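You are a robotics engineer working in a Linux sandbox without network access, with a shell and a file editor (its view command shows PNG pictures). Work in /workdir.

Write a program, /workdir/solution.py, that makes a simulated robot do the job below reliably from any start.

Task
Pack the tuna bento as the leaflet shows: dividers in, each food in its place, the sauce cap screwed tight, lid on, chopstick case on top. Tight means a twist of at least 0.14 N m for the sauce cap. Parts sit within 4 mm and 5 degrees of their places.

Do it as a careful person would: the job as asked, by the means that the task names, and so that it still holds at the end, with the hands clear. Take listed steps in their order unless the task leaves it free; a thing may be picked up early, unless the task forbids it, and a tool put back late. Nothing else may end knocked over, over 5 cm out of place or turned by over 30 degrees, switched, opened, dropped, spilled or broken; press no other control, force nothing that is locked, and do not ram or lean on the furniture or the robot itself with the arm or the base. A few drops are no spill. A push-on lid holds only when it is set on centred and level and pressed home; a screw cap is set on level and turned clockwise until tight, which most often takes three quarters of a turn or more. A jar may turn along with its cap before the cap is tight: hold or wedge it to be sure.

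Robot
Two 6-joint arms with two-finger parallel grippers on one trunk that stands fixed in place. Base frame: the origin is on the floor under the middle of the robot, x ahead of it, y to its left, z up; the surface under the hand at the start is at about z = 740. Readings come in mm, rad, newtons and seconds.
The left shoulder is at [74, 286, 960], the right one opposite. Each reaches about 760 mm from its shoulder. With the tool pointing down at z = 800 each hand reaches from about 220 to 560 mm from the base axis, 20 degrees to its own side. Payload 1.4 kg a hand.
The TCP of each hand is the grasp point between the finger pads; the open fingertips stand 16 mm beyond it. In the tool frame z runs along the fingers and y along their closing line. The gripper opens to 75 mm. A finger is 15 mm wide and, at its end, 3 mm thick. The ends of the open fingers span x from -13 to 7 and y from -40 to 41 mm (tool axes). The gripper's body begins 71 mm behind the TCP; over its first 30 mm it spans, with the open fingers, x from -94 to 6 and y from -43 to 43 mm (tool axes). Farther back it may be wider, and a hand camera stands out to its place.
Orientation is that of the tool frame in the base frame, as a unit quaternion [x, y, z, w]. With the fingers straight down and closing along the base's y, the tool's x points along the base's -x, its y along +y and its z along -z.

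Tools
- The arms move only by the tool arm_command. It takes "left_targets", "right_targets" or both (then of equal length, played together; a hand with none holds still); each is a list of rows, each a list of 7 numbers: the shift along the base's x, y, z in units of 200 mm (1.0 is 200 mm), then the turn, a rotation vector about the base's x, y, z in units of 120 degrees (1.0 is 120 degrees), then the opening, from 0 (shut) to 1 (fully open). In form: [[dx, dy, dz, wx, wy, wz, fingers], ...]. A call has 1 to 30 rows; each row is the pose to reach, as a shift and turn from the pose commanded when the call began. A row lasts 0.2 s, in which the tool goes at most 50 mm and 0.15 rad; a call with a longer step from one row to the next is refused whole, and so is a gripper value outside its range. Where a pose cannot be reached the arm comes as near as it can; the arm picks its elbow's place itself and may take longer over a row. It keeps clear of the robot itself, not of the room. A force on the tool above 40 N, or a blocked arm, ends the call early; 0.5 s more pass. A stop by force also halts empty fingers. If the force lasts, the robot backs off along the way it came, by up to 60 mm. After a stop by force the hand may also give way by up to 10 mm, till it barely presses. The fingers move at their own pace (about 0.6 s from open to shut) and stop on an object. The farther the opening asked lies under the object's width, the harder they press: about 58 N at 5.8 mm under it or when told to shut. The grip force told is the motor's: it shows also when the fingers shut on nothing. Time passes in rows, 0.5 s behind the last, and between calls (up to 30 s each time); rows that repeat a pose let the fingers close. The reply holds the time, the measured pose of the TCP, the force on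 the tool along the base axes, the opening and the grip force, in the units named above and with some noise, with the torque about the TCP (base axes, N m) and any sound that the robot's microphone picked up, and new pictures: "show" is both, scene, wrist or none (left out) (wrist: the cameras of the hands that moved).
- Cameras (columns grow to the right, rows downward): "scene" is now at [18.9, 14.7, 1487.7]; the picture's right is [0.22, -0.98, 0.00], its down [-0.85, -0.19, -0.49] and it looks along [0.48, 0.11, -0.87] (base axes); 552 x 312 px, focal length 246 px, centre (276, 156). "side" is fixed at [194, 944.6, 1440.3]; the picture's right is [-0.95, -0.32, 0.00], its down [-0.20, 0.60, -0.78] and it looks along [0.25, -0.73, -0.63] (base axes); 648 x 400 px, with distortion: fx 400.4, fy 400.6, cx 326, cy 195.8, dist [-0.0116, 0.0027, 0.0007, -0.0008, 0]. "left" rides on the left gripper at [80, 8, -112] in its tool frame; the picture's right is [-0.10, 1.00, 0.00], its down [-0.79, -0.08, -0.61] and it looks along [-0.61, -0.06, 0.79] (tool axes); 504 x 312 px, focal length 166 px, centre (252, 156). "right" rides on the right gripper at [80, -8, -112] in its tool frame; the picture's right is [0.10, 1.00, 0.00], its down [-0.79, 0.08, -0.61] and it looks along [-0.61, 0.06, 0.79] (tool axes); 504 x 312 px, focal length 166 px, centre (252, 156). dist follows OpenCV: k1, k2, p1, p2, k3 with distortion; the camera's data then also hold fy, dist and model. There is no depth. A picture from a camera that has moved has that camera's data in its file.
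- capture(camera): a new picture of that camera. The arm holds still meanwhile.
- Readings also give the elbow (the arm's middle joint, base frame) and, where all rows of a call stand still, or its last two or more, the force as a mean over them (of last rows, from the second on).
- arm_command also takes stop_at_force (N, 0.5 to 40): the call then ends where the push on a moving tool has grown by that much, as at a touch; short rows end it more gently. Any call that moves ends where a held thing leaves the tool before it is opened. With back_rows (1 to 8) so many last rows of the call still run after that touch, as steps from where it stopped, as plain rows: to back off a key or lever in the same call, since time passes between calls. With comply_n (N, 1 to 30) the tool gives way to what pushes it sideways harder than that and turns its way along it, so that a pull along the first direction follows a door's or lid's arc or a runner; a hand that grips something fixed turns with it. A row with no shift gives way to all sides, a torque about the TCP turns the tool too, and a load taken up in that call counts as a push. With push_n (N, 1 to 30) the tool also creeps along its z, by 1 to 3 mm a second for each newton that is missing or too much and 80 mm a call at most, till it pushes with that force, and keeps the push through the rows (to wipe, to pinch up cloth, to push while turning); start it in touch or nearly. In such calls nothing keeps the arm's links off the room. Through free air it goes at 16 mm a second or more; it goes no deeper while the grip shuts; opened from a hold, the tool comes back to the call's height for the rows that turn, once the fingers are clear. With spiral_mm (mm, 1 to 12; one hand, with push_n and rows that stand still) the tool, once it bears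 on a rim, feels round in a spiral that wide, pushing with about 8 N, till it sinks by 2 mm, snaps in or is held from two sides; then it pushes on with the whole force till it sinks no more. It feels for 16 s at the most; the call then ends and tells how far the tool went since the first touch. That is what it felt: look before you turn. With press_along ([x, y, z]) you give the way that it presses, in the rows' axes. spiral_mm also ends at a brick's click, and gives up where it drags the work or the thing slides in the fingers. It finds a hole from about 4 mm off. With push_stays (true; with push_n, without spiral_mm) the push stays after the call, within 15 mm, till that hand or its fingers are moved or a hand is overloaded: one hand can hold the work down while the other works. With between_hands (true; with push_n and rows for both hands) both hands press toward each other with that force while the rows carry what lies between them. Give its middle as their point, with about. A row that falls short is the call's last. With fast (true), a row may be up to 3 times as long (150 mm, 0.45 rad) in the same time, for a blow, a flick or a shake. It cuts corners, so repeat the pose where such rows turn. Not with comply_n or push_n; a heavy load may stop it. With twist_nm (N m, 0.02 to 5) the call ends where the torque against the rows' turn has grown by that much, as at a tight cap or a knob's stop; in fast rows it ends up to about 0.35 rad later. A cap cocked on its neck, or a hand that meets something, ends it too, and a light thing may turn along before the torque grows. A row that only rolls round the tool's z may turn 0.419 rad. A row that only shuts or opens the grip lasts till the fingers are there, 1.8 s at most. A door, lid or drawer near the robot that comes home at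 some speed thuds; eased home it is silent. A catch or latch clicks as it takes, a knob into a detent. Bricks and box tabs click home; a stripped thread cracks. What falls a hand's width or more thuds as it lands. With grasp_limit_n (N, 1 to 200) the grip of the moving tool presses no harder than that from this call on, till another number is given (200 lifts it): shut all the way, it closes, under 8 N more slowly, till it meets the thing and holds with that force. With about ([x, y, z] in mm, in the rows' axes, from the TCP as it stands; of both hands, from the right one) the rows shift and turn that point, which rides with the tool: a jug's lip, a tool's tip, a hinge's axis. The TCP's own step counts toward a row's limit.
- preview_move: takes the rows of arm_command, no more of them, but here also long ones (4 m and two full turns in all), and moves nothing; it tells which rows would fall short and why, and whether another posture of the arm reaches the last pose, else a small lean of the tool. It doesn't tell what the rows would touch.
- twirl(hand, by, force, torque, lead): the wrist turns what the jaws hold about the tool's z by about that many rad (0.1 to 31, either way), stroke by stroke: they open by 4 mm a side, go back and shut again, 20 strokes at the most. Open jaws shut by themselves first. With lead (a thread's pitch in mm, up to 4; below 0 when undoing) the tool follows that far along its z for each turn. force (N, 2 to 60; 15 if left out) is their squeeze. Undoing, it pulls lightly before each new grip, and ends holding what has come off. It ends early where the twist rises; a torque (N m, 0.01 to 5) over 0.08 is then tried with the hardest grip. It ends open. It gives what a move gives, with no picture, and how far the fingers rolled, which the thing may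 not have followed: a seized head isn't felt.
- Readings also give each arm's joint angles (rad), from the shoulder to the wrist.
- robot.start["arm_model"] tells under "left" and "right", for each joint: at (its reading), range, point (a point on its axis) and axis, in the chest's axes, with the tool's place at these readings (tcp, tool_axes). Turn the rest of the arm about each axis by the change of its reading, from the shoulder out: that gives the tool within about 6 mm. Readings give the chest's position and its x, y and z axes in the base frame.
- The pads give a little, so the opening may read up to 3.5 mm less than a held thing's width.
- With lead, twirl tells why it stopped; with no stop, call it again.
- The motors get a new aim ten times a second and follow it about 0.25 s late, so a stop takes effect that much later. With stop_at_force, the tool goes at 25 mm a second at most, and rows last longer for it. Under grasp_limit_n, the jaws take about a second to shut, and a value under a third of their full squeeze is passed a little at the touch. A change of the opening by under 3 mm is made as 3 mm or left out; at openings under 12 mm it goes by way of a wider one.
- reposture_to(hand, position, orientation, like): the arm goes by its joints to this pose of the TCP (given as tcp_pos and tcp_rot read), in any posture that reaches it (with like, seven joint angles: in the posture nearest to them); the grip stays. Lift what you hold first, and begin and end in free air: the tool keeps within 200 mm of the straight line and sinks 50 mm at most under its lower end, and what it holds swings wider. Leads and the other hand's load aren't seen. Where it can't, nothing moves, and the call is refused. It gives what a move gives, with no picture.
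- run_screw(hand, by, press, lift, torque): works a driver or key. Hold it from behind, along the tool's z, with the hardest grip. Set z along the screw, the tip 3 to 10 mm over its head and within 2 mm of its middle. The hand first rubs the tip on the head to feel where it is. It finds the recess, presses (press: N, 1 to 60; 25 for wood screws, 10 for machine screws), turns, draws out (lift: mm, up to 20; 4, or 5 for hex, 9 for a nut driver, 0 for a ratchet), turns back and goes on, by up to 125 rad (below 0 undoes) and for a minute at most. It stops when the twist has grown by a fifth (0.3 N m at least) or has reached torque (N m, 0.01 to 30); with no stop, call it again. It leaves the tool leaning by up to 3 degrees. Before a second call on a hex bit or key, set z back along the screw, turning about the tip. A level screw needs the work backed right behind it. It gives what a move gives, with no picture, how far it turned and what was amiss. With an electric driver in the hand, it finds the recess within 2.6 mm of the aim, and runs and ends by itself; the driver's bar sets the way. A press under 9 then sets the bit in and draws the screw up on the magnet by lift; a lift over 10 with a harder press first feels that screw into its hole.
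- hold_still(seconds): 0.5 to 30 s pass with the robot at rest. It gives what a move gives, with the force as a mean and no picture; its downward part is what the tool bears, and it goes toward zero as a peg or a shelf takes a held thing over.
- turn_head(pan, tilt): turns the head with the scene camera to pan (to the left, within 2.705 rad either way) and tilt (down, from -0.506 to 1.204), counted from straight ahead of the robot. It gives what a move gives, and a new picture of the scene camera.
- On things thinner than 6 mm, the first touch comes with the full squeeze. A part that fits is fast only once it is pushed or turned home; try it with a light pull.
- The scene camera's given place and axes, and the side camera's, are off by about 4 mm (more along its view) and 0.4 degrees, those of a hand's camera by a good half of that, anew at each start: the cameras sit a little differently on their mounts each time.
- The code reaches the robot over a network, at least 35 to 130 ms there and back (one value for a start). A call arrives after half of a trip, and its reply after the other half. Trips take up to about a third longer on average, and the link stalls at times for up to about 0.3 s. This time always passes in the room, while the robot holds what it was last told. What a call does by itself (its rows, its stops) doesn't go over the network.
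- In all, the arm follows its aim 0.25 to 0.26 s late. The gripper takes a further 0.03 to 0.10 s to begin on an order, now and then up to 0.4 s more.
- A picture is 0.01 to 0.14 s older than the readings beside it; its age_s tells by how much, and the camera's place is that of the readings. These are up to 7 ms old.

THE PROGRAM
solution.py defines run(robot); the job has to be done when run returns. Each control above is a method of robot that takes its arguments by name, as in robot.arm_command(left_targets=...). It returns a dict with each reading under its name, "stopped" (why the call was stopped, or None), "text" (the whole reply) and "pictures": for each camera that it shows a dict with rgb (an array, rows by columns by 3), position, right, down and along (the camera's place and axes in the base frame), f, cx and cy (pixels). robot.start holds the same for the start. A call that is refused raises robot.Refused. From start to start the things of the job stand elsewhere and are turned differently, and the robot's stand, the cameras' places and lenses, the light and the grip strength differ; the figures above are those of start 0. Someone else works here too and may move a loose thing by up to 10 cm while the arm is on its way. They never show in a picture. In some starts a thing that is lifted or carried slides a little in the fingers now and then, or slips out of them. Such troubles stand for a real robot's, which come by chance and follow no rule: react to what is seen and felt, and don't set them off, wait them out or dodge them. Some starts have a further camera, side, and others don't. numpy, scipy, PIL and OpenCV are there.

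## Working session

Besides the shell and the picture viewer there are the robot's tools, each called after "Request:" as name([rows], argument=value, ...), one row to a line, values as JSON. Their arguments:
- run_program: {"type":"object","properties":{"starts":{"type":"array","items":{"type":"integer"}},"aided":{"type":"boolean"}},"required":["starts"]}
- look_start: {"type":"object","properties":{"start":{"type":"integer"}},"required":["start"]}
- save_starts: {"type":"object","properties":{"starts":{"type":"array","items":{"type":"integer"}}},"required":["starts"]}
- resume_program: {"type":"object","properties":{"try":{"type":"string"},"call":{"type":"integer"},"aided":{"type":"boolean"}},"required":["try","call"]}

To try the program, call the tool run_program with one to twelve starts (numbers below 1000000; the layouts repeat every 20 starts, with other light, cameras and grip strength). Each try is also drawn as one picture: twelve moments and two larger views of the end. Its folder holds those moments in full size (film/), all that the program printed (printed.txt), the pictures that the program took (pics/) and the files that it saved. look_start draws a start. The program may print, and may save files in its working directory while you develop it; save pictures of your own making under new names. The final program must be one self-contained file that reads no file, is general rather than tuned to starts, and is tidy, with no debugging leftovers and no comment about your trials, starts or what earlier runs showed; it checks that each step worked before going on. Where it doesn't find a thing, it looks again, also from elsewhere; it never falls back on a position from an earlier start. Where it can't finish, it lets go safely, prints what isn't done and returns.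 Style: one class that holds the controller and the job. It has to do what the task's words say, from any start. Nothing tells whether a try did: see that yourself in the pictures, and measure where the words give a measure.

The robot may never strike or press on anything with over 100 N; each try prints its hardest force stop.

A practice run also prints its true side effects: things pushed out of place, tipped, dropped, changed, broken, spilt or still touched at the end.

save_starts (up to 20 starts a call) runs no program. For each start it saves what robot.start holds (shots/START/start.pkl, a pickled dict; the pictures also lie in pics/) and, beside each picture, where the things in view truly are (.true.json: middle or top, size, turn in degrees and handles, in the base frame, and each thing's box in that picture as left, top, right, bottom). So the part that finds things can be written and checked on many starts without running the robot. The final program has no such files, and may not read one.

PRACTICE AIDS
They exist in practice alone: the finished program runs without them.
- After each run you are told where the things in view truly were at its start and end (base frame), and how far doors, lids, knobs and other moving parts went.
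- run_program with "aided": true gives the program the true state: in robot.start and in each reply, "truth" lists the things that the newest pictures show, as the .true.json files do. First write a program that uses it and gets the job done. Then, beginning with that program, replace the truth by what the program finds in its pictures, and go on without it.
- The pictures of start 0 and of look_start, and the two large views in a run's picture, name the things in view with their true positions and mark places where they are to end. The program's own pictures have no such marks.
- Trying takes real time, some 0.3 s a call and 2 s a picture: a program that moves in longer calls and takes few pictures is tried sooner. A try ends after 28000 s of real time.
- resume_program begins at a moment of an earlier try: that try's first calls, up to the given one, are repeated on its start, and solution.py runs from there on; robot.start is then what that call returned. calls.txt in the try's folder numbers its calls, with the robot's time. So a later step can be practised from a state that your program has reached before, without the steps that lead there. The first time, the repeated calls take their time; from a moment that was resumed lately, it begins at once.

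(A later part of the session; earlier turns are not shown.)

```bash
cd /workdir && cat src/40_job.py
```

```text
    # ------------------------------------------------------------ putting things in their places

    def sits(self, thing):
        return thing.seated and not thing.doubtful

    def misfit(self, thing):
        """How far a thing in the box is from its place: sideways, in height, and by tilt or turn in degrees."""
        off = inv(thing.place) @ thing.pose
        turned = abs(wrap(yaw_of(off), thing.shape.period)) if thing.shape.period else 0
        return np.array([norm(off[:2, 3]), abs(off[2, 3]), max(tilt_of(off), turned) / DEG])

    def overhead(self, thing):
        """The tool's pose that has the camera straight over the thing and shows most of the box beside the fingers."""
        heading, pitch, height = grid(np.arange(24) * np.pi / 12, [0.15, 0.35], [222, 250])
        tools = (shift(*self.where(thing)[:2, 3], BOARD_Z + height + 20 * (thing is self.case)) @ turn(2, heading) @ turn(1, pitch) @ FLIP
                 @ shift(*-CAMERA_MOUNT['left'][:3, 3]))
        rim = carry(self.where(self.box), corner_points(self.box.shape, 20))
        shows = in_sight('left', tools, rim[rim[:, 2] > BOARD_Z + 30]).mean(1)
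        way = abs(self.rough_joints('left', tools) - self.arms['left'].q) @ [1, 1, 1, 1, 1, 0.3]
        costs = self.awkwardness('left', tools) + 0.4 * way - 3 * shows
        return tools[np.argmin(costs + (15 - self.clearance(tools, self.bulk('left', 75))).clip(0))]

    def inspect(self, things):
        """Looks straight down on each of these things in the box, and judges whether it is in its place.

        One that was found there before is judged a little more mildly.
        """
        for thing in things:
            self.reach('left', self.overhead(thing), 75)
            view = self.look('left', [self.box])
            flat = self.where(self.box) @ shift(*thing.pose[:2, 3], thing.place[2, 3]) @ turn(2, yaw_of(thing.pose))
            seen, contrast = centre_on(view, thing.shape, inv(self.camera(view)) @ flat)
            if contrast > 0.115 and thing.kind not in ('pot', 'case'):
                self.assume(thing, self.camera(view) @ seen, self.spread(thing, flat, 0.4, 0.3, 0.005, 0.012), 'box')
            else:
                self.loosen(thing, 2, 5 if thing is self.case else 0.3, 0.01, 1.5 / thing.shape.half.max())
                thing.doubtful = thing.tumbled = not self.confirm(view, thing)
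            limits = [6, 3, 6] if thing.kind == 'pot' else [3.3, 4, 3.9] if thing.seated else [2.8, 4, 3.2]
            thing.seated = (self.misfit(thing) < limits).all()

    def leeway(self, thing, goal, reach, heights):
        """The goal, shifted along the box by up to this much to where the thing has most room on its way down."""
        steps = np.linspace(-reach, reach, 17)
        poses = self.where(self.box) @ shift(steps, 0, np.array(heights)[:, None]) @ goal
        room = distances(carry(poses, corner_points(thing.shape)), self.solids([thing], floor=False)).min((0, 2))
        return shift(steps[np.argmax(np.minimum(room, 9) - 0.1 * abs(steps))]) @ goal

    def come_over(self, thing, goal, up, tolerance=FINE):
        """Brings the load to this height over its goal in the box, and aims it there."""
        self.reach('left', self.over('left', goal, 'box', max(up + 10, 62)))
        view = self.look_at_load('left', [self.box])
        self.look_round(view, (self.where(self.box) @ goal)[:3, 3], [thing])
        self.approach('left', self.over('left', goal, 'box', up))
        self.aim('left', lambda: self.over('left', goal, 'box', up), [self.box, thing], tolerance)

    def lay_in(self, thing, goal):
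        """Sets a food, a cup or the pot on the floor of the box.  One that touches down early has slid in the fingers."""
        self.come_over(thing, self.leeway(thing, goal, 8, [8, 25, 42]), 40, FINE * [1, 1, 2, 1.5, 1.5, 1])
        self.approach('left', self.over('left', self.leeway(thing, goal, 8, [8, 25]), 'box', 9), 35)
        goal = self.leeway(thing, goal, 0.8, [8])
        self.look('left', others=[self.box])
        height = lambda: (self.where(thing) - self.where(self.box) @ goal)[2, 3]
        if height() < 14:
            self.approach('left', self.over('left', goal, 'box', 2.5), 20)
        if height() > 12:
            thing.pose = inv(self.tool('left')) @ shift(z=-9) @ self.where(thing)
            self.withdraw('left')
            self.stand(thing)
            raise RuntimeError(f'the {thing.kind} does not get down to its place')
        up = height() if height() > 6 else 2.5
        self.aim('left', lambda: self.over('left', goal, 'box', up), [self.box], FINE * [0.9, 0.9, 1.5, 1.3, 1.3, 1])
        self.release('left', goal, 'box', 2)
        self.inspect([thing] + [other for other in self.packed if other.shape.small and self.sits(other)
                                and norm((other.place - thing.place)[:2, 3]) < 45])

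    def offsets(self, thing, goal):
        """How far each corner of the load is from where it would be at the goal, along the goal's axes."""
        self.look_at_load('left', [self.box])
        corners = corner_points(thing.shape)
        return carry(inv(self.where(self.box) @ goal) @ self.where(thing), corners) - corners

    def work_in(self, divider, goal, up):
        """Lowers the divider to this height over its goal; if it catches on a rib, wiggles both ends under a light push."""
        self.approach('left', self.over('left', goal, 'box', up), 25)
        for width in (4, 6, 8, None):
            top = self.offsets(divider, goal)[:, 2].max()
            if top < max(up, 0) + 5:
                return
            if width is None:
                raise RuntimeError(f'the {divider.kind} does not go in')
            along, one, other = width * np.sin(np.outer([2, 1, 1.5], np.linspace(0, 4 * np.pi, 37)))
            poses = goal @ shift(along / 3, (one + other) / 2) @ turn(2, (one - other) / (2 * divider.shape.half[0]))
            self.follow('left', self.joints_for('left', self.over('left', poses, 'box', top - 11)))
            self.loosen(self.box, 1.5, 0, 0, 0.015)
            self.approach('left', self.over('left', goal, 'box', up), 25)

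    def slot_in(self, divider, goal):
        if self.obscure(divider, 'left'):
            self.reach('left', self.arms['left'].lifted)
            self.look_at_load('left')
        self.come_over(divider, goal, 52)
        self.approach('left', self.over('left', goal, 'box', 38), 25)
        self.aim('left', lambda: self.over('left', goal, 'box', 38), [self.box], FINE * [0.8, 0.6, 1, 1, 0.6, 0.4])
        for up in (24, 8, -6):
            self.work_in(divider, goal, up)
        self.approach('left', self.over('left', goal, 'box', 0), 25)
        if abs(self.offsets(divider, goal)[:, 1]).max() > 4.5:
            raise RuntimeError(f'the {divider.kind} stands beside its slot')
        self.release('left', goal, 'box', 1)
        self.assume(divider, self.where(self.box) @ goal, np.diag(FINE**2) / 4, 'box')
        divider.seated = True
        if all(each.seated for each in self.dividers):
            self.box.kind, self.box.shape = 'divided box', SHAPES['divided box']

    def press_on(self, lid, goal):
        """The lid hides the rim and fits closely: one corner is hooked in first and draws the box into line."""
        corner, hinge = np.array([118.6, 83.1, -5]), unit(np.array([-118.6, 83.1, 0]))

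        def hooked(tilt, along, up):
            pose = goal @ shift(*corner + [along, along, 0]) @ twist(np.r_[0, 0, 0, tilt * hinge]) @ shift(*-corner)
            return self.over('left', pose, 'box', up)

        self.reach('left', self.over('left', goal @ shift(-80 * np.sign(lid.pose[0, 0])), 'box', 62))
        self.look_at_load('left', [self.box])
        self.come_over(lid, goal, 55, FINE * 2)
        self.approach('left', hooked(0.07, -3, 14))
        self.settle('left', hooked(0.07, -3, 14), FINE * [0.8, 0.8, 1, 0.5, 0.4, 0.4])
        for step in ((0.07, -3, -1), (0.07, 4, -1), (0, 4, -2), (0, 0, -6)):
            self.approach('left', hooked(*step), 15)
        self.play('left', [self.arms['left'].command] * 25, push_n=28, press_along=[0, 0, -1])
        self.regain_command('left')
        if (inv(self.where(self.box) @ goal) @ self.where(lid))[2, 3] > 2.5:
            raise RuntimeError('the lid does not go home')
        self.release('left', goal, 'box', 1)
        for thing in self.things:
            if thing.holder == 'box':
                thing.pose, thing.holder = None, None
        self.box.kind, self.box.shape, self.packed = 'closed box', SHAPES['closed box'], []
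        self.loosen(self.box, 3, 0, 0, 0.02)
        self.look('left', [self.box])

    def lay_on(self, case, goal):
        """One long edge of the case goes in between the rails first, and leans on one of them while the rest follows."""
        def rolled(angle, aside, up):
            pose = goal @ shift(0, side * (11 + aside), -9) @ turn(0, -side * angle) @ shift(0, -side * 11, 9)
            return self.over('left', pose, 'box', up)

        side = np.sign((inv(self.where(self.box) @ goal) @ [60, 300, 960, 1])[1])
        self.come_over(case, goal, 26, FINE * 2)
        self.approach('left', rolled(0.25, -3.5, 17), 30)
        self.aim('left', lambda: rolled(0.25, -3.5, 17), [self.box], FINE * [1, 1.2, 1.2, 1.5, 0.7, 0.7], 2)
        for step in ((0.25, -3.5, 6.5), (0.25, 3, 6.5), (0, 3, 5), (0, 0, 1)):
            self.approach('left', rolled(*step), 15)
        self.release('left', goal, 'box', 1.5)
        self.inspect([case])

    # ------------------------------------------------------------ the sauce cap

    def stroke(self, goal):
        """The cap's poses, clockwise, through the longest turn that the wrist can make at this goal."""
        goals = shift(*goal[:3, 3]) @ turn(2, np.arange(0, 2 * np.pi, 0.1))
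        tools = self.over('left', goals, 'box', 0)
        easy = self.awkwardness('left', tools) < 1.2
        return goals[easy][np.argsort(-inverse('left', tools[easy])[:, 5])]

    def screw_on(self, cap, goal):
        """Turns the cap down on its thread, pressing so that the pot doesn't turn along too soon."""
        arm, turned = self.arms['left'], 0
        self.come_over(cap, self.stroke(goal)[0], 20)
        arc = self.stroke(shift(z=19.3) @ self.pot.pose)
        self.aim('left', lambda: self.over('left', arc[0], 'box', 5), [self.box, cap])
        while True:
            press = -30 if turned else -15
            self.approach('left', self.over('left', arc[0], 'box', press), 40)
            self.follow('left', self.joints_for('left', self.over('left', arc, 'box', press)))
            self.approach('left', self.over('left', arc[-1], 'box', -3))
            turned += 0.1 * len(arc)
            if turned > 8.5:
                break
            self.look_at_load('left', [self.box])
            x, y, z = (inv(self.where(self.box)) @ self.where(cap))[:3, 3]
            if z > arc[0, 2, 3] - 0.6 and turned < 4.5:
                self.loosen(self.pot, 2)
                raise RuntimeError('the cap does not sit down on the neck')
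            arc = self.stroke(shift(x, y, arc[0, 2, 3]))
            hold, arm.hold = arm.hold, 0
            self.fingers('left', 49)
            self.follow('left', self.joints_for('left', self.over('left', arc[::-1], 'box', 14)))
            self.approach('left', self.over('left', arc[0], 'box', -2))
            self.settle('left', self.over('left', arc[0], 'box', -2), FINE * [1, 1, 1.5, 1, 1, 5])
            arm.hold = hold
            self.fingers('left', 0)
        self.release('left', shift(z=-4) @ arc[-1], 'box', 2)

    def reshape_pot(self, kind):
        """The pot counts as one thing with its cap while that is on it."""
        pot = self.pot
        rise = shift(z=SHAPES[kind].half[2] - pot.shape.half[2])
        pot.kind, pot.shape, pot.pose, pot.place = kind, SHAPES[kind], pot.pose @ rise, pot.place @ rise

    def close_pot(self):
        """Fetches the cap and turns it onto the pot's thread."""
        cap, pot = self.cap, self.pot
        cap.place = shift(z=19.3) @ pot.pose
        if self.fetch(cap) is not None:
            self.screw_on(cap, cap.place)
            self.look('left', [self.box, cap])
            pose, cap.pose, cap.holder = self.where(cap), None, None
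            self.reshape_pot('closed pot')
            pose = shift(*pose[:2, 3], self.where(pot)[2, 3])
            self.assume(pot, pose, self.spread(pot, pose, 1, 1, 0.02, 0), 'box')

    def cap_came_off(self):
        cap, pot = self.cap, self.pot
        self.assume(cap, self.where(pot) @ shift(z=12), self.cov[np.ix_(pot.rows, pot.rows)], 'left')
        self.reshape_pot('pot')
        self.assume(pot, self.where(self.box) @ pot.place, np.diag(FINE**2), 'box')
        pot.doubtful = True
        raise RuntimeError('the cap had not caught the thread')

    def seal_pot(self):
        """One step towards having the pot in its place with the cap tight; True once it is so."""
        if self.pot.kind == 'closed pot' and not self.tight:
            self.tight = self.tighten()
        elif self.fill() and not self.tight:
            self.close_pot()
        return self.tight and all(map(self.sits, self.packed))

    def tighten(self):
        """Lifts the pot by its cap; the right hand holds it while the left one twists.  True once the cap is tight."""
        pot, showing = self.pot, forward('left', SHOWING)
        if self.fetch(pot) is None:
            return False
        self.reach('left', showing)
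        self.look_at_load('left')
        axis = shift(z=-7) @ twist(np.r_[0, 0, 0, untwist(inv(pot.pose))[3:]])
        body = self.where(pot) @ axis
        grip = lambda back: self.where(pot) @ axis @ turn(2, -0.9) @ turn(1, -np.pi / 2) @ shift(2.5, 0, -8 - back)
        turned = lambda angle: body @ turn(2, angle) @ inv(axis) @ inv(pot.pose)
        self.approach('left', turned(-0.8))
        self.travel('right', self.joints_for('right', grip(130)), 62)
        try:
            for back in (60, 30, 0):
                self.approach('right', grip(back))
                self.aim('right', lambda: grip(back), [pot], FINE * (1.3 + back / 30), 2)
            return self.twist_tight(turned)
        finally:
            self.fingers('right', 62)
            self.slide('right', self.tool('right') @ shift(z=-130), 90)

    def twist_tight(self, turned):
        stops = 0
        for _ in range(14):
            width = self.fingers('right', 0, grasp_limit_n=30)
            if width < 5:
                self.cap_came_off()
            if not 30 < width < 37.5:
                raise RuntimeError('the right hand does not find the pot under the cap')
            start = untwist(inv(turned(0)) @ self.tool('left'))[5]
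            path = self.joints_for('left', turned(np.arange(start + 0.02, 0.1, 0.02)[:28]))
            stopped = not self.follow('left', path, twist_nm=TIGHT)
            now = untwist(inv(turned(0)) @ self.tool('left'))[5]
            stops = stops + 1 if stopped and (not stops or now - start < 0.2) else int(stopped)
            if stops == 2:
                return True
            if now > -0.3:
                self.fingers('right', 50)
                self.approach('left', turned(-0.8))
        return False

    # ------------------------------------------------------------ getting things within reach

    def stand(self, thing):
        """Moves a small thing to the board near the left hand: upright if that can be done, else half way there or
        as it lies.  Returns whether a hand could take it."""
        upward = lambda: resting_frame(thing.shape, self.where(thing))[:3, 2]
        aims = [(np.eye(3)[2], False, 0)] + [(np.eye(3)[0], False, 0)] * bool(upward()[2] < -0.5)
        best, bound = None, 22
        for up, rough, extra in aims + [(upward(), True, 1 if upward()[2] > 0.5 else 6)]:
            goals = self.stands(thing, up)
            for hand in SIDE if bound > 4 or not rough else ():
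                way = self.plan(hand, thing, goals, rough, bound - extra)
                if way is not None:
                    best, bound = (way, up), way.cost + extra
        if best is not None:
            way, up = best
            self.pick(thing, way)
            ways = [self.plan(way.hand, thing, self.stands(thing, each)) for each in (up, upward())]
            self.set_down(way.hand, (ways[0] or ways[1] or way).goal)
        return best is not None

    def stage(self, thing):
        """Brings a small thing within easy reach, or else a neighbour that is in the hand's way."""
        apart = lambda other: norm((self.where(other) - self.where(thing))[:3, 3])
        loose = [other for other in self.known([thing]) if other.shape.small and not other.seated and apart(other) < 80]
        if not any(self.stand(each) for each in [thing] + sorted(loose, key=apart)):
            thing.doubtful = thing.holder not in SIDE
            raise RuntimeError(f'no hand can take the {thing.kind}')

    def unload(self, hand):
        """Puts down what the hand holds: a small thing on the board, a large one where it was taken."""
        thing = self.held(hand)
        if thing is not None and not (thing.shape.small and self.stand(thing)):
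            self.set_down(hand, thing.origin)

    def shove(self, thing, poses, costs):
        """Carries a large thing to one of these poses."""
        def goals(_):
            return np.r_[poses, poses @ turn(2, np.pi)], np.r_[costs, costs]

        way = self.plan('left', thing, goals, True)
        if way is None:
            thing.doubtful = thing.holder not in SIDE
            raise RuntimeError(f'the {thing.kind} cannot be moved')
        self.pick(thing, way)
        self.set_down('left', (self.plan('left', thing, goals) or way).goal)

    def place_box(self):
        """One step towards having the box where the left hand reaches all of it; True once it is there."""
        self.unload('left')
        self.clear_doubts([self.box, self.lid, self.case])
        poses = self.flat_poses(self.box, np.arange(-150, 360, 15))
        poses = np.r_[[self.where(self.box)], poses[norm(poses[:, :2, 3] - [60, 300], axis=1) < 490]]
        points, movable = self.footprint(self.box, poses), [self.lid, self.case]
        room = distances(points, self.solids([self.box] + movable, floor=False)).min(1)
        in_way = np.array([distances(points, [(self.where(thing), thing.shape.half, 0)]).min(1) < 10 for thing in movable])
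        costs = self.box_costs(poses) + (self.beyond_board(points).max(1) + 5).clip(0) / 12
        costs[0], in_way[:, 0] = costs[0] - 1.2, False
        costs[1:] += (np.where(room > 22, (35 - room).clip(0) / 15, np.inf) + [1.0, 0.6] @ in_way)[1:]
        options = []
        for k in np.argsort(costs)[:25]:
            if all(costs[k] < option[0] for option in options):
                extra, taken = self.clearing(poses[k], [thing for thing, hit in zip(movable, in_way[:, k]) if hit])
                options.append((costs[k] + 0.4 * extra, k, taken))
        _, best, taken = min(options, key=lambda option: option[0])
        if len(taken) > 1:
            thing, _ = taken.pop(1)
            self.shove(thing, *self.sidings(thing, taken))
        elif best:
            good = (costs < costs[best] + 0.5) & ~in_way.any(0) & (np.arange(len(poses)) > 0)
            self.shove(self.box, poses[good], 3 * (costs[good] - costs[best]))
        return not best

    def face_fan(self):
        """Turns the box's frame so that its front is the wall with the gold fan."""
        x, z = grid(np.r_[-12:13:4, -60:-39:4, 40:61:4], np.arange(-2, 11, 3))
        towards = np.sign((inv(self.box.pose) @ [60, 300, 0, 1])[1])
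        points = carry(self.box.pose, np.c_[x, np.full(len(x), 88.5 * towards), z])
        tools, shows = self.outlooks('left', points, (810, 930), 30000)
        eyes = (tools @ CAMERA_MOUNT['left'])[:, :3, 3]
        rays = eyes - points.mean(0)
        worth = shows.all(1) * towards * (rays @ self.box.pose[:3, 1]) / norm(rays, axis=1)**2
        for k in np.argsort(-worth)[:min(60, (worth > 0).sum())]:
            clear = self.clearance(tools[k], self.bulk('left', 75)) > 20
            if clear and not hidden(eyes[k], points, self.blocks(without=[self.box])).any():
                self.reach('left', tools[k], 75)
                view = self.look('left', [self.box])
                pixels = project(view, carry(inv(self.camera(view)), points))
                if look_up(view, pixels)[1].mean() > 0.9:
                    gold = cv2.remap(view.colour, *pixels.T[:, None].astype(np.float32), cv2.INTER_LINEAR)[0, :, 1]
                    fan = np.median(gold[abs(x) < 20]) - np.median(gold[abs(x) > 20]) > 25
                    self.front = turn(2, np.pi * (fan == (towards > 0)))
                    return True
        return False

    # ------------------------------------------------------------ the job

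    def clear_doubts(self, needed):
        for thing in needed:
            self.locate(thing)
        for thing in self.known():
            if thing.doubtful:
                with suppress(RuntimeError):
                    self.locate(thing, far=False)

    def fetch(self, thing):
        """Takes the thing with the left hand, fit for its place; or else brings it nearer and returns None."""
        for hand in SIDE:
            if self.held(hand) is not thing:
                self.unload(hand)
        self.clear_doubts([self.box, thing])
        way = self.plan('left', thing, self.seats(thing), not thing.shape.small, 5 if thing.shape.small else np.inf)
        if way is not None and not thing.ambiguous:
            self.pick(thing, way)
            return inv(self.where(self.box)) @ (self.plan('left', thing, self.seats(thing)) or way).goal
        if thing.shape.small:
            return self.stage(thing)
        return self.shove(thing, *self.sidings(thing, []))

    def fill(self):
        """One step for the first of the things packed so far that isn't in its place; True once they all are."""
        self.clear_doubts([self.box] + self.packed)
        thing = next((thing for thing in self.packed if not self.sits(thing)), None)
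        loose = thing and thing.holder == 'box' and not thing.ambiguous and (thing.shape.small or thing is self.case)
        if loose and (self.misfit(thing) < [7, 4, 10]).all():
            self.unload('left')
            self.inspect([thing])
        goal = self.fetch(thing) if thing and not self.sits(thing) else None
        if goal is not None:
            fit = {'long divider': self.slot_in, 'short divider': self.slot_in, 'lid': self.press_on, 'case': self.lay_on}
            fit.get(thing.kind, self.lay_in)(thing, goal)
        return all(map(self.sits, self.packed))

    def attempt(self, name, step, *arguments):
        """Repeats a step until it reports success, backing off after each setback."""
        for _ in range(20):
            try:
                if step(*arguments):
                    return
            except RuntimeError as setback:
                print(f'{name}: {setback}')
                self.back_off()
        raise RuntimeError(f'{name} did not succeed')

    def back_off(self):
        for hand in SIDE:
            if self.tool(hand)[2, 3] < BOARD_Z + 85:
                with suppress(RuntimeError):
                    self.withdraw(hand)

    def pack(self, kind):
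        """Puts all things of a kind in their places, the nearest first."""
        for x, y, yaw in PLACES[kind]:
            free = [thing for thing in self.things if thing.kind == kind and thing.place is None]
            thing = max(free, key=lambda thing: -1e3 if thing.pose is None else self.where(thing)[1, 3] - self.where(thing)[0, 3])
            z = LID_Z if thing is self.lid else self.box_level() - BOARD_Z - 27.5 + thing.shape.half[2]
            thing.place = self.front @ shift(x, y, z) @ turn(2, yaw * DEG)
            self.packed.append(thing)
            self.attempt(f'placing the {kind}', self.fill)

    def check_over(self):
        self.inspect([thing for thing in self.packed if thing.shape.small and self.sits(thing)])
        return self.fill()

    def steps(self):
        """The leaflet's steps, each with what it achieves."""
        def packing(*kinds):
            return lambda: [self.pack(kind) for kind in kinds]

        return [('finding the things', self.survey),
                ('setting the box ready', lambda: self.attempt('moving the box', self.place_box)),
                ('fitting the dividers', packing('long divider', 'short divider')),
                ('finding the front of the box', lambda: self.attempt('looking for the fan', self.face_fan)),
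                ('filling the back row', packing('tuna', 'omelette', 'rice ball')),
                ('filling the front row', packing('ginger cup', 'bean cup', 'roll', 'pot')),
                ('screwing the cap tight', lambda: self.attempt('sealing the pot', self.seal_pot)),
                ('checking the filling', lambda: self.attempt('checking the filling', self.check_over)),
                ('pressing the lid on', packing('lid')),
                ('laying the chopstick case on top', packing('case'))]

    def clear_hands(self):
        """Puts down whatever is held and takes both hands away from the work."""
        for hand in SIDE:
            with suppress(RuntimeError, self.robot.Refused):
                self.unload(hand)
            with suppress(RuntimeError, self.robot.Refused):
                self.back_off()
                self.travel(hand, PARKED[hand], 75)

    def work(self):
        steps = self.steps()
        try:
            while steps:
                steps[0][1]()
                steps.pop(0)
            print('The bento is packed.')
        except Exception as trouble:
            print(f'Giving up: {trouble}. Not done: ' + '; '.join(name for name, _ in steps) + '.')
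        self.clear_hands()
```

```bash
cd /workdir && cat src/35_hands.py
```

```text
    def set_room(self, rack):
        """The board, the table, the leaflet and the wall, by the pose of the long divider's place in the rack."""
        rack = shift(*rack[:2, 3], BOARD_Z + 17) @ turn(2, yaw_of(rack))
        self.board = rack @ shift(57.6, 0, -22)
        self.floors = [(self.board, BOARD_HALF, 0), (shift(0, 0, TABLE_Z - 50), np.array([2e3, 2e3, 50]), 0)]
        self.fixtures = [(rack @ shift(x, y, -12), np.array([8.0, 7, 5]), 0)
                         for x, span in ((0, 70), (-38, 49), (-76, 49)) for y in (-span, span)]
        self.leaflet = (rack @ shift(278, 0, -27) @ turn(1, 28 * DEG) @ shift(10, 0, 165), np.array([10.0, 235, 140]), 0)
        self.fixtures += [self.leaflet, (rack @ shift(0, -800, 0), np.array([900.0, 100, 900]), 0),
                          (shift(0, 0, 700), np.array([165.0, 480, 195]), 0)]
        self.fixtures += [(shift(x, y, 900), np.array([radius, radius, height]), radius)
                          for x, y, radius, height in ((60, 300, 75.0, 140), (60, -300, 75.0, 140), (0, 0, 60.0, 700))]

    # ------------------------------------------------------------ choosing grips and spots

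    def crowding(self, tools, widths, thing):
        """How hard it is for the open hand to get to these poses round the thing, and the best openings for it."""
        slack, balls = np.array([[1.5], [4], [7], [10]]), hand_points(0)
        openings = np.minimum(widths + 2 * slack + np.zeros(len(tools)), 75)
        ways = backed(tools, np.array([0, 8, 20, 36])[:, None, None])
        gaps = (distances(carry(ways, opened(balls, openings)), self.solids([thing])) - balls[:, 3]).min(0)
        costs = 0.3 * (5 - gaps.min(-1)).clip(0) + 0.4 * (2.5 - gaps.min(-1)).clip(0) + 0.12 * (15 - gaps[..., -len(BODY_POINTS):].min(-1)).clip(0)
        costs = np.where(np.minimum.accumulate(gaps.min(-1)) > 0.5, costs + 0.08 * (10 - slack), np.inf)[1:]
        return costs.min(0), openings[1 + costs.argmin(0), np.arange(len(tools))]

    def rough_draws(self, hand, thing, anchors, figures):
        """Seeks grips that come at the thing askew, for where it lies at the end of the arm's reach."""
        low = np.array([-0.7, -0.42, -0.55, -1, 0] if thing.shape.small else [-0.7, 0, -0.26, 0, 0])
        high = np.array([1.25, 0.42, 0.55, 1, 1] if thing.shape.small else [0.9, 0, 0.26, 0, 0])
        rows, draws = self.rng.integers(len(anchors), size=4000), self.rng.uniform(low, high, (4000, 5))
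        pose, balls, solids = self.where(thing), hand_points(0, 30), self.solids([thing])
        for step in (0.12, 0.06, 0.03, 0.015, 0.01):
            poses, _, costs = grip_poses(anchors[rows], figures[rows], draws)
            tools = pose @ poses
            q = self.rough_joints(hand, tools)
            short = norm((forward(hand, inverse(hand, tools)) - tools)[:, :3, 3], axis=1)
            short += 25 * np.maximum(0.2 - joint_margin(q), 0.75 - q[:, 2]).clip(0)
            points = carry(tools, opened(balls, figures[rows, 0] + 14))
            costs = costs + 0.5 * short + 0.5 * (4 - (distances(points, solids) - balls[:, 3]).min(1)).clip(0)
            best = np.argsort(costs)[:100]
            rows, draws = np.tile(rows[best], 15), np.tile(draws[best], (15, 1))
            draws[100:] = (draws[100:] + step * (high - low) * self.rng.standard_normal((1400, 5))).clip(low, high)
        return rows[:300], draws[:300]

    def grips(self, hand, thing, rough):
        """The grips that this hand can take on the thing, about in the order of their cost."""
        if thing.holder in SIDE:
            if thing.holder == hand:
                yield SimpleNamespace(held=inv(thing.pose), width=self.arms[hand].width, least=0, cost=0)
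            return
        pose = self.where(thing)
        anchors, figures = handles(thing.kind, pose)
        rows, pitch = grid(np.arange(len(anchors)), PITCHES)
        draws = np.c_[pitch, np.zeros((len(rows), 4))]
        if rough:
            rows, draws = map(np.concatenate, zip((rows, draws), self.rough_draws(hand, thing, anchors, figures)))
        poses, held, least = grip_poses(anchors[rows], figures[rows], draws)
        least += self.awkwardness(hand, pose @ poses) + 2.5 * thing.ambiguous * (figures[rows, 0] > 40)
        least[np.isinf(self.awkwardness(hand, backed(pose @ poses, HOVER)))] = np.inf
        for failed in thing.shunned:
            least += 1.5 * (norm(untwist(inv(failed) @ pose @ poses) / [20, 20, 20, 0.5, 0.5, 0.5], axis=1) < 1)
        order = np.argsort(least)[:np.isfinite(least).sum()]
        for first in range(0, len(order), 50):
            some = order[first:first + 50]
            costs, openings = self.crowding(pose @ poses[some], figures[rows[some], 0] + 14 * abs(draws[some, 1]), thing)
            for k, cost, opening in zip(some, costs, openings):
                if np.isfinite(cost):
                    yield SimpleNamespace(pose=poses[k], held=held[k], width=figures[rows[k], 0], opening=opening,
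                                          least=least[k], cost=least[k] + cost)

    def plan(self, hand, thing, goals, rough=False, bound=np.inf):
        """The cheapest way to take the thing and set it down at one of the poses that goals(grip) offers."""
        best, worst = None, 50 if thing.holder == hand and not thing.shape.small else np.inf
        for grip in islice(self.grips(hand, thing, rough), 600):
            if grip.least >= bound:
                break
            poses, costs = goals(grip)
            tools = poses @ grip.held
            costs = costs + grip.cost + self.awkwardness(hand, tools)
            some = np.argsort(costs)[:min(8, (costs < bound).sum())]
            if len(some):
                costs = (costs[some] + self.crowding(tools[some], grip.width, thing)[0].clip(0, worst)
                         + 0.3 * self.awkwardness(hand, shift(z=HOVER) @ tools[some]))
                if costs.min() < bound:
                    bound = costs.min()
                    best = SimpleNamespace(hand=hand, grip=grip, goal=poses[some[costs.argmin()]], cost=bound)
        return best

    def seats(self, thing):
        """The goals that put the thing in its place in the box."""
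        poses = self.where(self.box) @ thing.place @ turn(2, np.arange(0, 2 * np.pi, thing.shape.period or np.pi / 12))
        free, rate = (0.3, 8) if thing.shape.period else (0.15, 20 if thing is self.cap else 8)
        return lambda grip: (poses, rate * max(tilt_of(grip.held @ FLIP) - free, 0))

    def stands(self, thing, up):
        """The goals that stand a small thing on the board for the left hand, with this axis of it upward."""
        spots = carry(self.board, np.c_[tuple(grid(np.arange(-138, 139, 12), np.arange(-410, 411, 12), [5]))])
        room = distances(spots + [0, 0, 6], self.solids([thing], floor=False))
        costs = (norm(spots[:, :2] - [60, 300], axis=1) - 400).clip(0) / 60 + (48 - room).clip(0) / 8
        costs += (55 - distances(spots, [(self.where(self.box), self.box.shape.half + 20, 0)])).clip(0) / 10
        costs = np.where(room > 32, costs, np.inf)
        if thing.holder != 'left':
            costs += (norm(spots[:, :2] - [60, -300], axis=1) - 440).clip(0) / 80
        chosen = []
        while len(chosen) < 14 and np.isfinite(costs.min()):
            chosen.append(np.r_[spots[costs.argmin()], costs.min()])
            costs[norm(spots - chosen[-1][:3], axis=1) < 35] = np.inf
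        x, y, z, costs = np.reshape(chosen, (-1, 4)).T[..., None]
        heading, pitch = grid(np.arange(18) * np.pi / 9, PITCHES)
        tools, corners = turn(2, heading) @ turn(1, pitch) @ FLIP, corner_points(thing.shape)

        def goals(grip):
            turns = tools @ inv(grip.held)
            turns[:, :3, 3] = 0
            lean = np.arccos((turns[:, 2, :3] @ up).clip(-1, 1))
            turns, lean = turns[lean < 0.42], lean[lean < 0.42]
            poses = shift(x, y, z - carry(turns, corners)[..., 2].min(1)) @ turns
            return poses.reshape(-1, 4, 4), (costs + 6 * lean).ravel()

        return goals

    def flat_poses(self, thing, ys):
        """Poses in which a large thing lies level with the board, about the left arm."""
        x, y, yaw = grid(np.arange(-175, 171, 15), ys, np.arange(12) * np.pi / 12)
        return self.board @ shift(x, y, 5 + thing.shape.half[2]) @ turn(2, yaw)

    def footprint(self, thing, poses):
        x, y, z = thing.shape.half
        return carry(poses, np.c_[tuple(grid(np.linspace(-x, x, 13), np.linspace(-y, y, int(y / 10) + 2), [7 - z]))])

    def sidings(self, thing, taken, gone=()):
        """Poses in which the lid or the case lies safely out of the way, and their costs.  taken holds further
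        things with the poses that they are to have; those that are gone don't count where they are now."""
        poses = self.flat_poses(thing, np.arange(-150, 640, 15))
        far = norm(poses[:, :2, 3] - [60, 300], axis=1)
        corners = carry(poses, corner_points(thing.shape, 999))
        local, beyond = carry(inv(self.board), corners), self.beyond_board(corners).max(1)
        on_table = (local[..., 1].min(1) > BOARD_HALF[1] + 8) & (local[..., 1].max(1) < 730)
        on_board = (beyond < -4) | (self.beyond_board(poses[:, :3, 3]) < -45)
        costs = (far - 450).clip(0) / 60 + 0.7 * (on_board & (beyond > 0))
        poses[on_table, 2, 3] += TABLE_Z - BOARD_Z
        keep = (on_table & (local[..., 0].min(1) > -178) | on_board) & (far < 620)
        solids = self.solids([thing, *gone], floor=False) + [(pose, other.shape.half, 0) for other, pose in taken]
        room = distances(self.footprint(thing, poses[keep]), solids).min(1)
        return poses[keep][room > 12], (costs[keep] + (30 - room).clip(0) / 12)[room > 12]

    def clearing(self, berth, things):
        """What it costs to get these things out of the way of a box at this pose, and where they would go."""
        cost, taken = 0, [(self.box, berth)]
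        for k, thing in enumerate(things):
            poses, costs = self.sidings(thing, taken, things[:k])
            if not len(poses):
                return np.inf, taken
            cost, taken = cost + costs.min(), taken + [(thing, poses[costs.argmin()])]
        return cost, taken

    def box_costs(self, poses):
        """How hard it would be for the left hand to fill a box at these poses."""
        u, v, heading = np.array([(u, v, heading) for v in (-43, 43) for u, heading in (
            (-99, 0), (-63, np.pi), (63, 0), (99, np.pi))]).T
        tools = poses[:, None, None] @ shift(u, v) @ turn(2, heading) @ turn(1, np.array([[0], [0.2], [-0.2]])) @ FLIP
        costs = self.awkwardness('left', tools) + [[0], [0.5], [0.5]]
        across = poses[:, None, None] @ shift([-40, 40], 0, 13) @ turn(2, np.array([[1], [-1]]) * np.pi / 2) @ FLIP
        costs = np.c_[costs.min(1), self.awkwardness('left', across).min(1)].clip(0, 8)
        return 2 * costs.mean(1) + costs.max(1)

    # ------------------------------------------------------------ taking and setting down

    def confirm(self, view, thing):
        """Observes the thing, allowing for a small shift if it isn't where it was."""
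        if self.observe(view, thing):
            return True
        before, size = self.cov.copy(), thing.shape.half.max()
        if thing.holder in SIDE:
            self.cov[np.ix_(thing.rows, thing.rows)] += 25 * self.arms[thing.holder].sliding
        else:
            flat = thing.shape.small or self.beyond_board(carry(self.where(thing), corner_points(thing.shape, 60))).max() < 0
            self.loosen(thing, 5, *(0, 0) if flat else (2, 2 / size), 4 / size)
        if self.observe(view, thing):
            return True
        self.cov = before
        return False

    def obscure(self, thing, hand):
        """A red divider doesn't show against the box's red lining, and the fingers hide too much of a food that they hold."""
        if thing.kind.endswith('divider'):
            return self.in_box(carry(self.where(thing), corner_points(thing.shape, 60))).any()
        return thing.holder == hand and thing.shape.small and thing.kind not in ('cap', 'closed pot')

    def look(self, hand, needed=(), others=()):
        """Takes a picture in which the needed things have to be seen; the others are observed if they show."""
        view = self.picture(hand)
        for thing in others:
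            if self.obscure(thing, hand):
                continue
            if thing.holder == hand or self.shown(view, thing) > 0.4:
                self.confirm(view, thing)
        for thing in needed:
            if not self.confirm(view, thing):
                thing.doubtful = True
                raise RuntimeError(f'the {thing.kind} is not where it was')
        return view

    def look_round(self, view, point, without):
        """Checks on the small things near this point."""
        for thing in self.known(without):
            loose = thing.holder not in SIDE and (not thing.seated or thing is self.pot)
            if thing.shape.small and loose and norm(self.where(thing)[:2, 3] - point[:2]) < 85:
                if self.shown(view, thing) > 0.85 and not self.confirm(view, thing) and thing.holder is None:
                    thing.doubtful = True

    def aim(self, hand, target, watch, tolerance=FINE, looks=3):
        """Brings the tool to target(), looking anew at the watched things after each move."""
        self.look(hand, others=watch)
        for _ in range(looks):
            if abs(self.miss(hand, target()) / tolerance).max() < 1.2:
                break
            self.settle(hand, target(), tolerance)
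            self.look(hand, others=watch)

    def reach(self, hand, tool, opening=None):
        self.use(hand)
        if not self.travel(hand, self.joints_for(hand, tool), opening):
            raise RuntimeError(f'the {hand} hand finds no free way')

    def approach(self, hand, tool, speed=50):
        if not self.slide(hand, tool, speed):
            raise RuntimeError(f'the {hand} hand was stopped on its way')

    def withdraw(self, hand, distance=HOVER):
        if not self.slide(hand, backed(self.tool(hand), distance)):
            self.slide(hand, backed(self.tool(hand), distance / 2) @ shift(z=-distance / 2))

    def fingers(self, hand, opening, **options):
        arm = self.arms[hand]
        if arm.command is None:
            self.regain_command(hand)
        self.play(hand, [arm.command] * 3, opening, **options)
        return arm.width

    def grasp(self, hand, thing, grip):
        """Closes on the thing; its pose is from now on kept in the tool's frame."""
        arm, askew = self.arms[hand], abs(untwist(inv(grip.pose) @ grip.held)[3:])
        width = self.fingers(hand, 0, grasp_limit_n=SQUEEZE.get(thing.kind, SOFT_SQUEEZE))
        give = 5 if thing.kind in SQUEEZE else 9
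        if not max(grip.width - give, 0.8) < width < grip.width + 3.5 + 25 * askew.sum():
            self.fingers(hand, grip.opening)
            thing.doubtful = True
            raise RuntimeError(f'the fingers did not close on the {thing.kind} as they should')
        slip = untwist(inv(self.tool(hand)) @ self.where(thing) @ grip.pose) * [1, 0, 1, 0, 1, 0]
        pose = twist(slip) @ inv(grip.held)
        lever = np.eye(6)
        lever[:3, 3:] = np.cross(pose[:3, 3], np.eye(3))
        lever = np.kron(np.eye(2), pose[:3, :3].T) @ lever
        size = max(thing.shape.half.max(), 25)
        wobble = np.array([0.5 / size + 0.005, 1.2 / size, 0.3 / size]) + 0.7 * askew
        cov, arm.sliding = (lever @ np.diag(np.square(spreads)) @ lever.T
                            for spreads in ([0.8, 0.4, 0.9, *wobble], [0.4, 0.1, 1.0, 0.002, 0.9 / size, 0.002]))
        for each in (cov, arm.sliding) * (not thing.shape.period):
            each[5], each[:, 5] = 0, 0
        self.assume(thing, self.tool(hand) @ pose, cov, hand)
        arm.hold = max(0.55 * grip.width if grip.width > 10 else 0, 0.7)
        if thing.ambiguous and grip.width < 40 and askew.sum() < 0.1:
            self.gauge(thing, grip, width)
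        thing.tumbled = False

    def gauge(self, thing, grip, width):
        """A thing that looks the same on its side is then narrower between the pads."""
        thing.ambiguous = False
        if (width < NARROW[thing.kind]) != (grip.width < 2 * thing.shape.half[0] - 1):
            roll, arm = turn(1, np.pi / 2), self.arms[thing.holder]
            axes, cov = np.kron(np.eye(2), roll[:3, :3]), self.cov[np.ix_(thing.rows, thing.rows)]
            self.assume(thing, self.where(thing) @ roll, axes.T @ cov @ axes, thing.holder)
            arm.sliding = axes.T @ arm.sliding @ axes

    def pick(self, thing, way):
        hand, grip = way.hand, way.grip
        if thing.holder == hand:
            return
        at = lambda up: backed(self.where(thing) @ grip.pose, up)
        by_box = thing is not self.box and distances(at(0)[:3, 3], [(self.where(self.box), self.box.shape.half, 0)]) < 59
        watch = [self.box] * bool(by_box) + [thing]
        self.reach(hand, at(HOVER), grip.opening)
        fresh, self.examined = self.examined is thing, None
        view = self.look(hand, [thing] * (not fresh), watch if fresh else watch[:-1])
        self.look_round(view, self.where(thing)[:3, 3], [thing])
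        if np.isinf(self.crowding(at(0)[None], grip.width, thing)[0] + self.awkwardness(hand, at(0))):
            raise RuntimeError(f'the {thing.kind} has to be taken another way')
        thing.shunned.append(at(0))
        top = carry(self.where(thing), corner_points(thing.shape))[:, 2].max()
        near = min(top + 7 - (at(0) @ [0, 0, 16, 1])[2], HOVER - 10)
        self.approach(hand, at(near))
        self.aim(hand, lambda: at(near), watch, FINE * max(1, (grip.opening - grip.width) / 9))
        self.approach(hand, at(0), 40)
        self.aim(hand, lambda: at(0), watch, FINE * 1.3, 1)
        if norm(self.miss(hand, at(0))[:3]) > 6:
            thing.doubtful = True
            raise RuntimeError(f'the fingers do not get round the {thing.kind}')
        thing.origin = self.where(thing)
        self.grasp(hand, thing, grip)
        thing.shunned, thing.seated = [], False
        self.withdraw(hand, HOVER + 25 * (thing is self.box))
        self.arms[hand].lifted = self.tool(hand)
        if not self.obscure(thing, hand):
            self.look_at_load(hand)

    def look_at_load(self, hand, needed=()):
        """Things may slide in the fingers on the way: sees anew how the held one lies."""
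        thing = self.held(hand)
        self.cov[np.ix_(thing.rows, thing.rows)] += self.arms[hand].sliding
        return self.look(hand, needed, [thing])

    def over(self, hand, goal, holder, up):
        """The tool's pose that holds its load this far over a goal, given in the holder's frame."""
        return self.frame(holder) @ shift(z=up) @ goal @ inv(self.held(hand).pose)

    def release(self, hand, goal, holder, sideways):
        """Lets go of the load, which is taken to come to rest level at about the goal, and draws back."""
        thing, arm = self.held(hand), self.arms[hand]
        cost, opening = self.crowding(self.tool(hand)[None] @ shift(z=-2), arm.width, thing)
        goal, size = self.frame(holder) @ goal, thing.shape.half.max()
        level, height = levelled(thing.shape, goal)
        pose = shift(*self.where(thing)[:2, 3], carry(goal, corner_points(thing.shape))[:, 2].min() + height)
        pose = pose @ turn(2, yaw_of(self.where(thing) @ inv(goal))) @ shift(*-level[:3, 3]) @ level
        self.assume(thing, pose, self.spread(thing, pose, sideways, 0.5, min(0.6 / size, 0.01), sideways / size), holder)
        if holder == 'box':
            self.loosen(self.box, 0.5, 0, 0, 0.004)
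        self.fingers(hand, opening[0] if np.isfinite(cost[0]) else arm.width + 7)
        self.withdraw(hand)

    def set_down(self, hand, goal):
        """Sets the load down on the board or the table."""
        thing = self.held(hand)
        self.reach(hand, self.over(hand, goal, None, HOVER + 25 * (thing is self.box)))
        self.take_bearings(self.look_at_load(hand))
        if thing is self.box:
            goal = shift(*0.7 * (goal - self.where(thing))[:2, 3]) @ goal
        self.approach(hand, self.over(hand, goal, None, 8))
        if thing is not self.box:
            self.settle(hand, self.over(hand, goal, None, 8), FINE * [3, 3, 1.3, 3, 3, 3])
        self.approach(hand, self.over(hand, goal, None, -3 * (thing is self.box)), 25)
        self.release(hand, goal, None, 4)
        if not thing.shape.small:
            pose = self.where(thing)
            self.assume(thing, *self.resting(thing, pose, thing.shape.half[2])[0])
        thing.doubtful = thing.tumbled = not self.confirm(self.picture(hand), thing)
```

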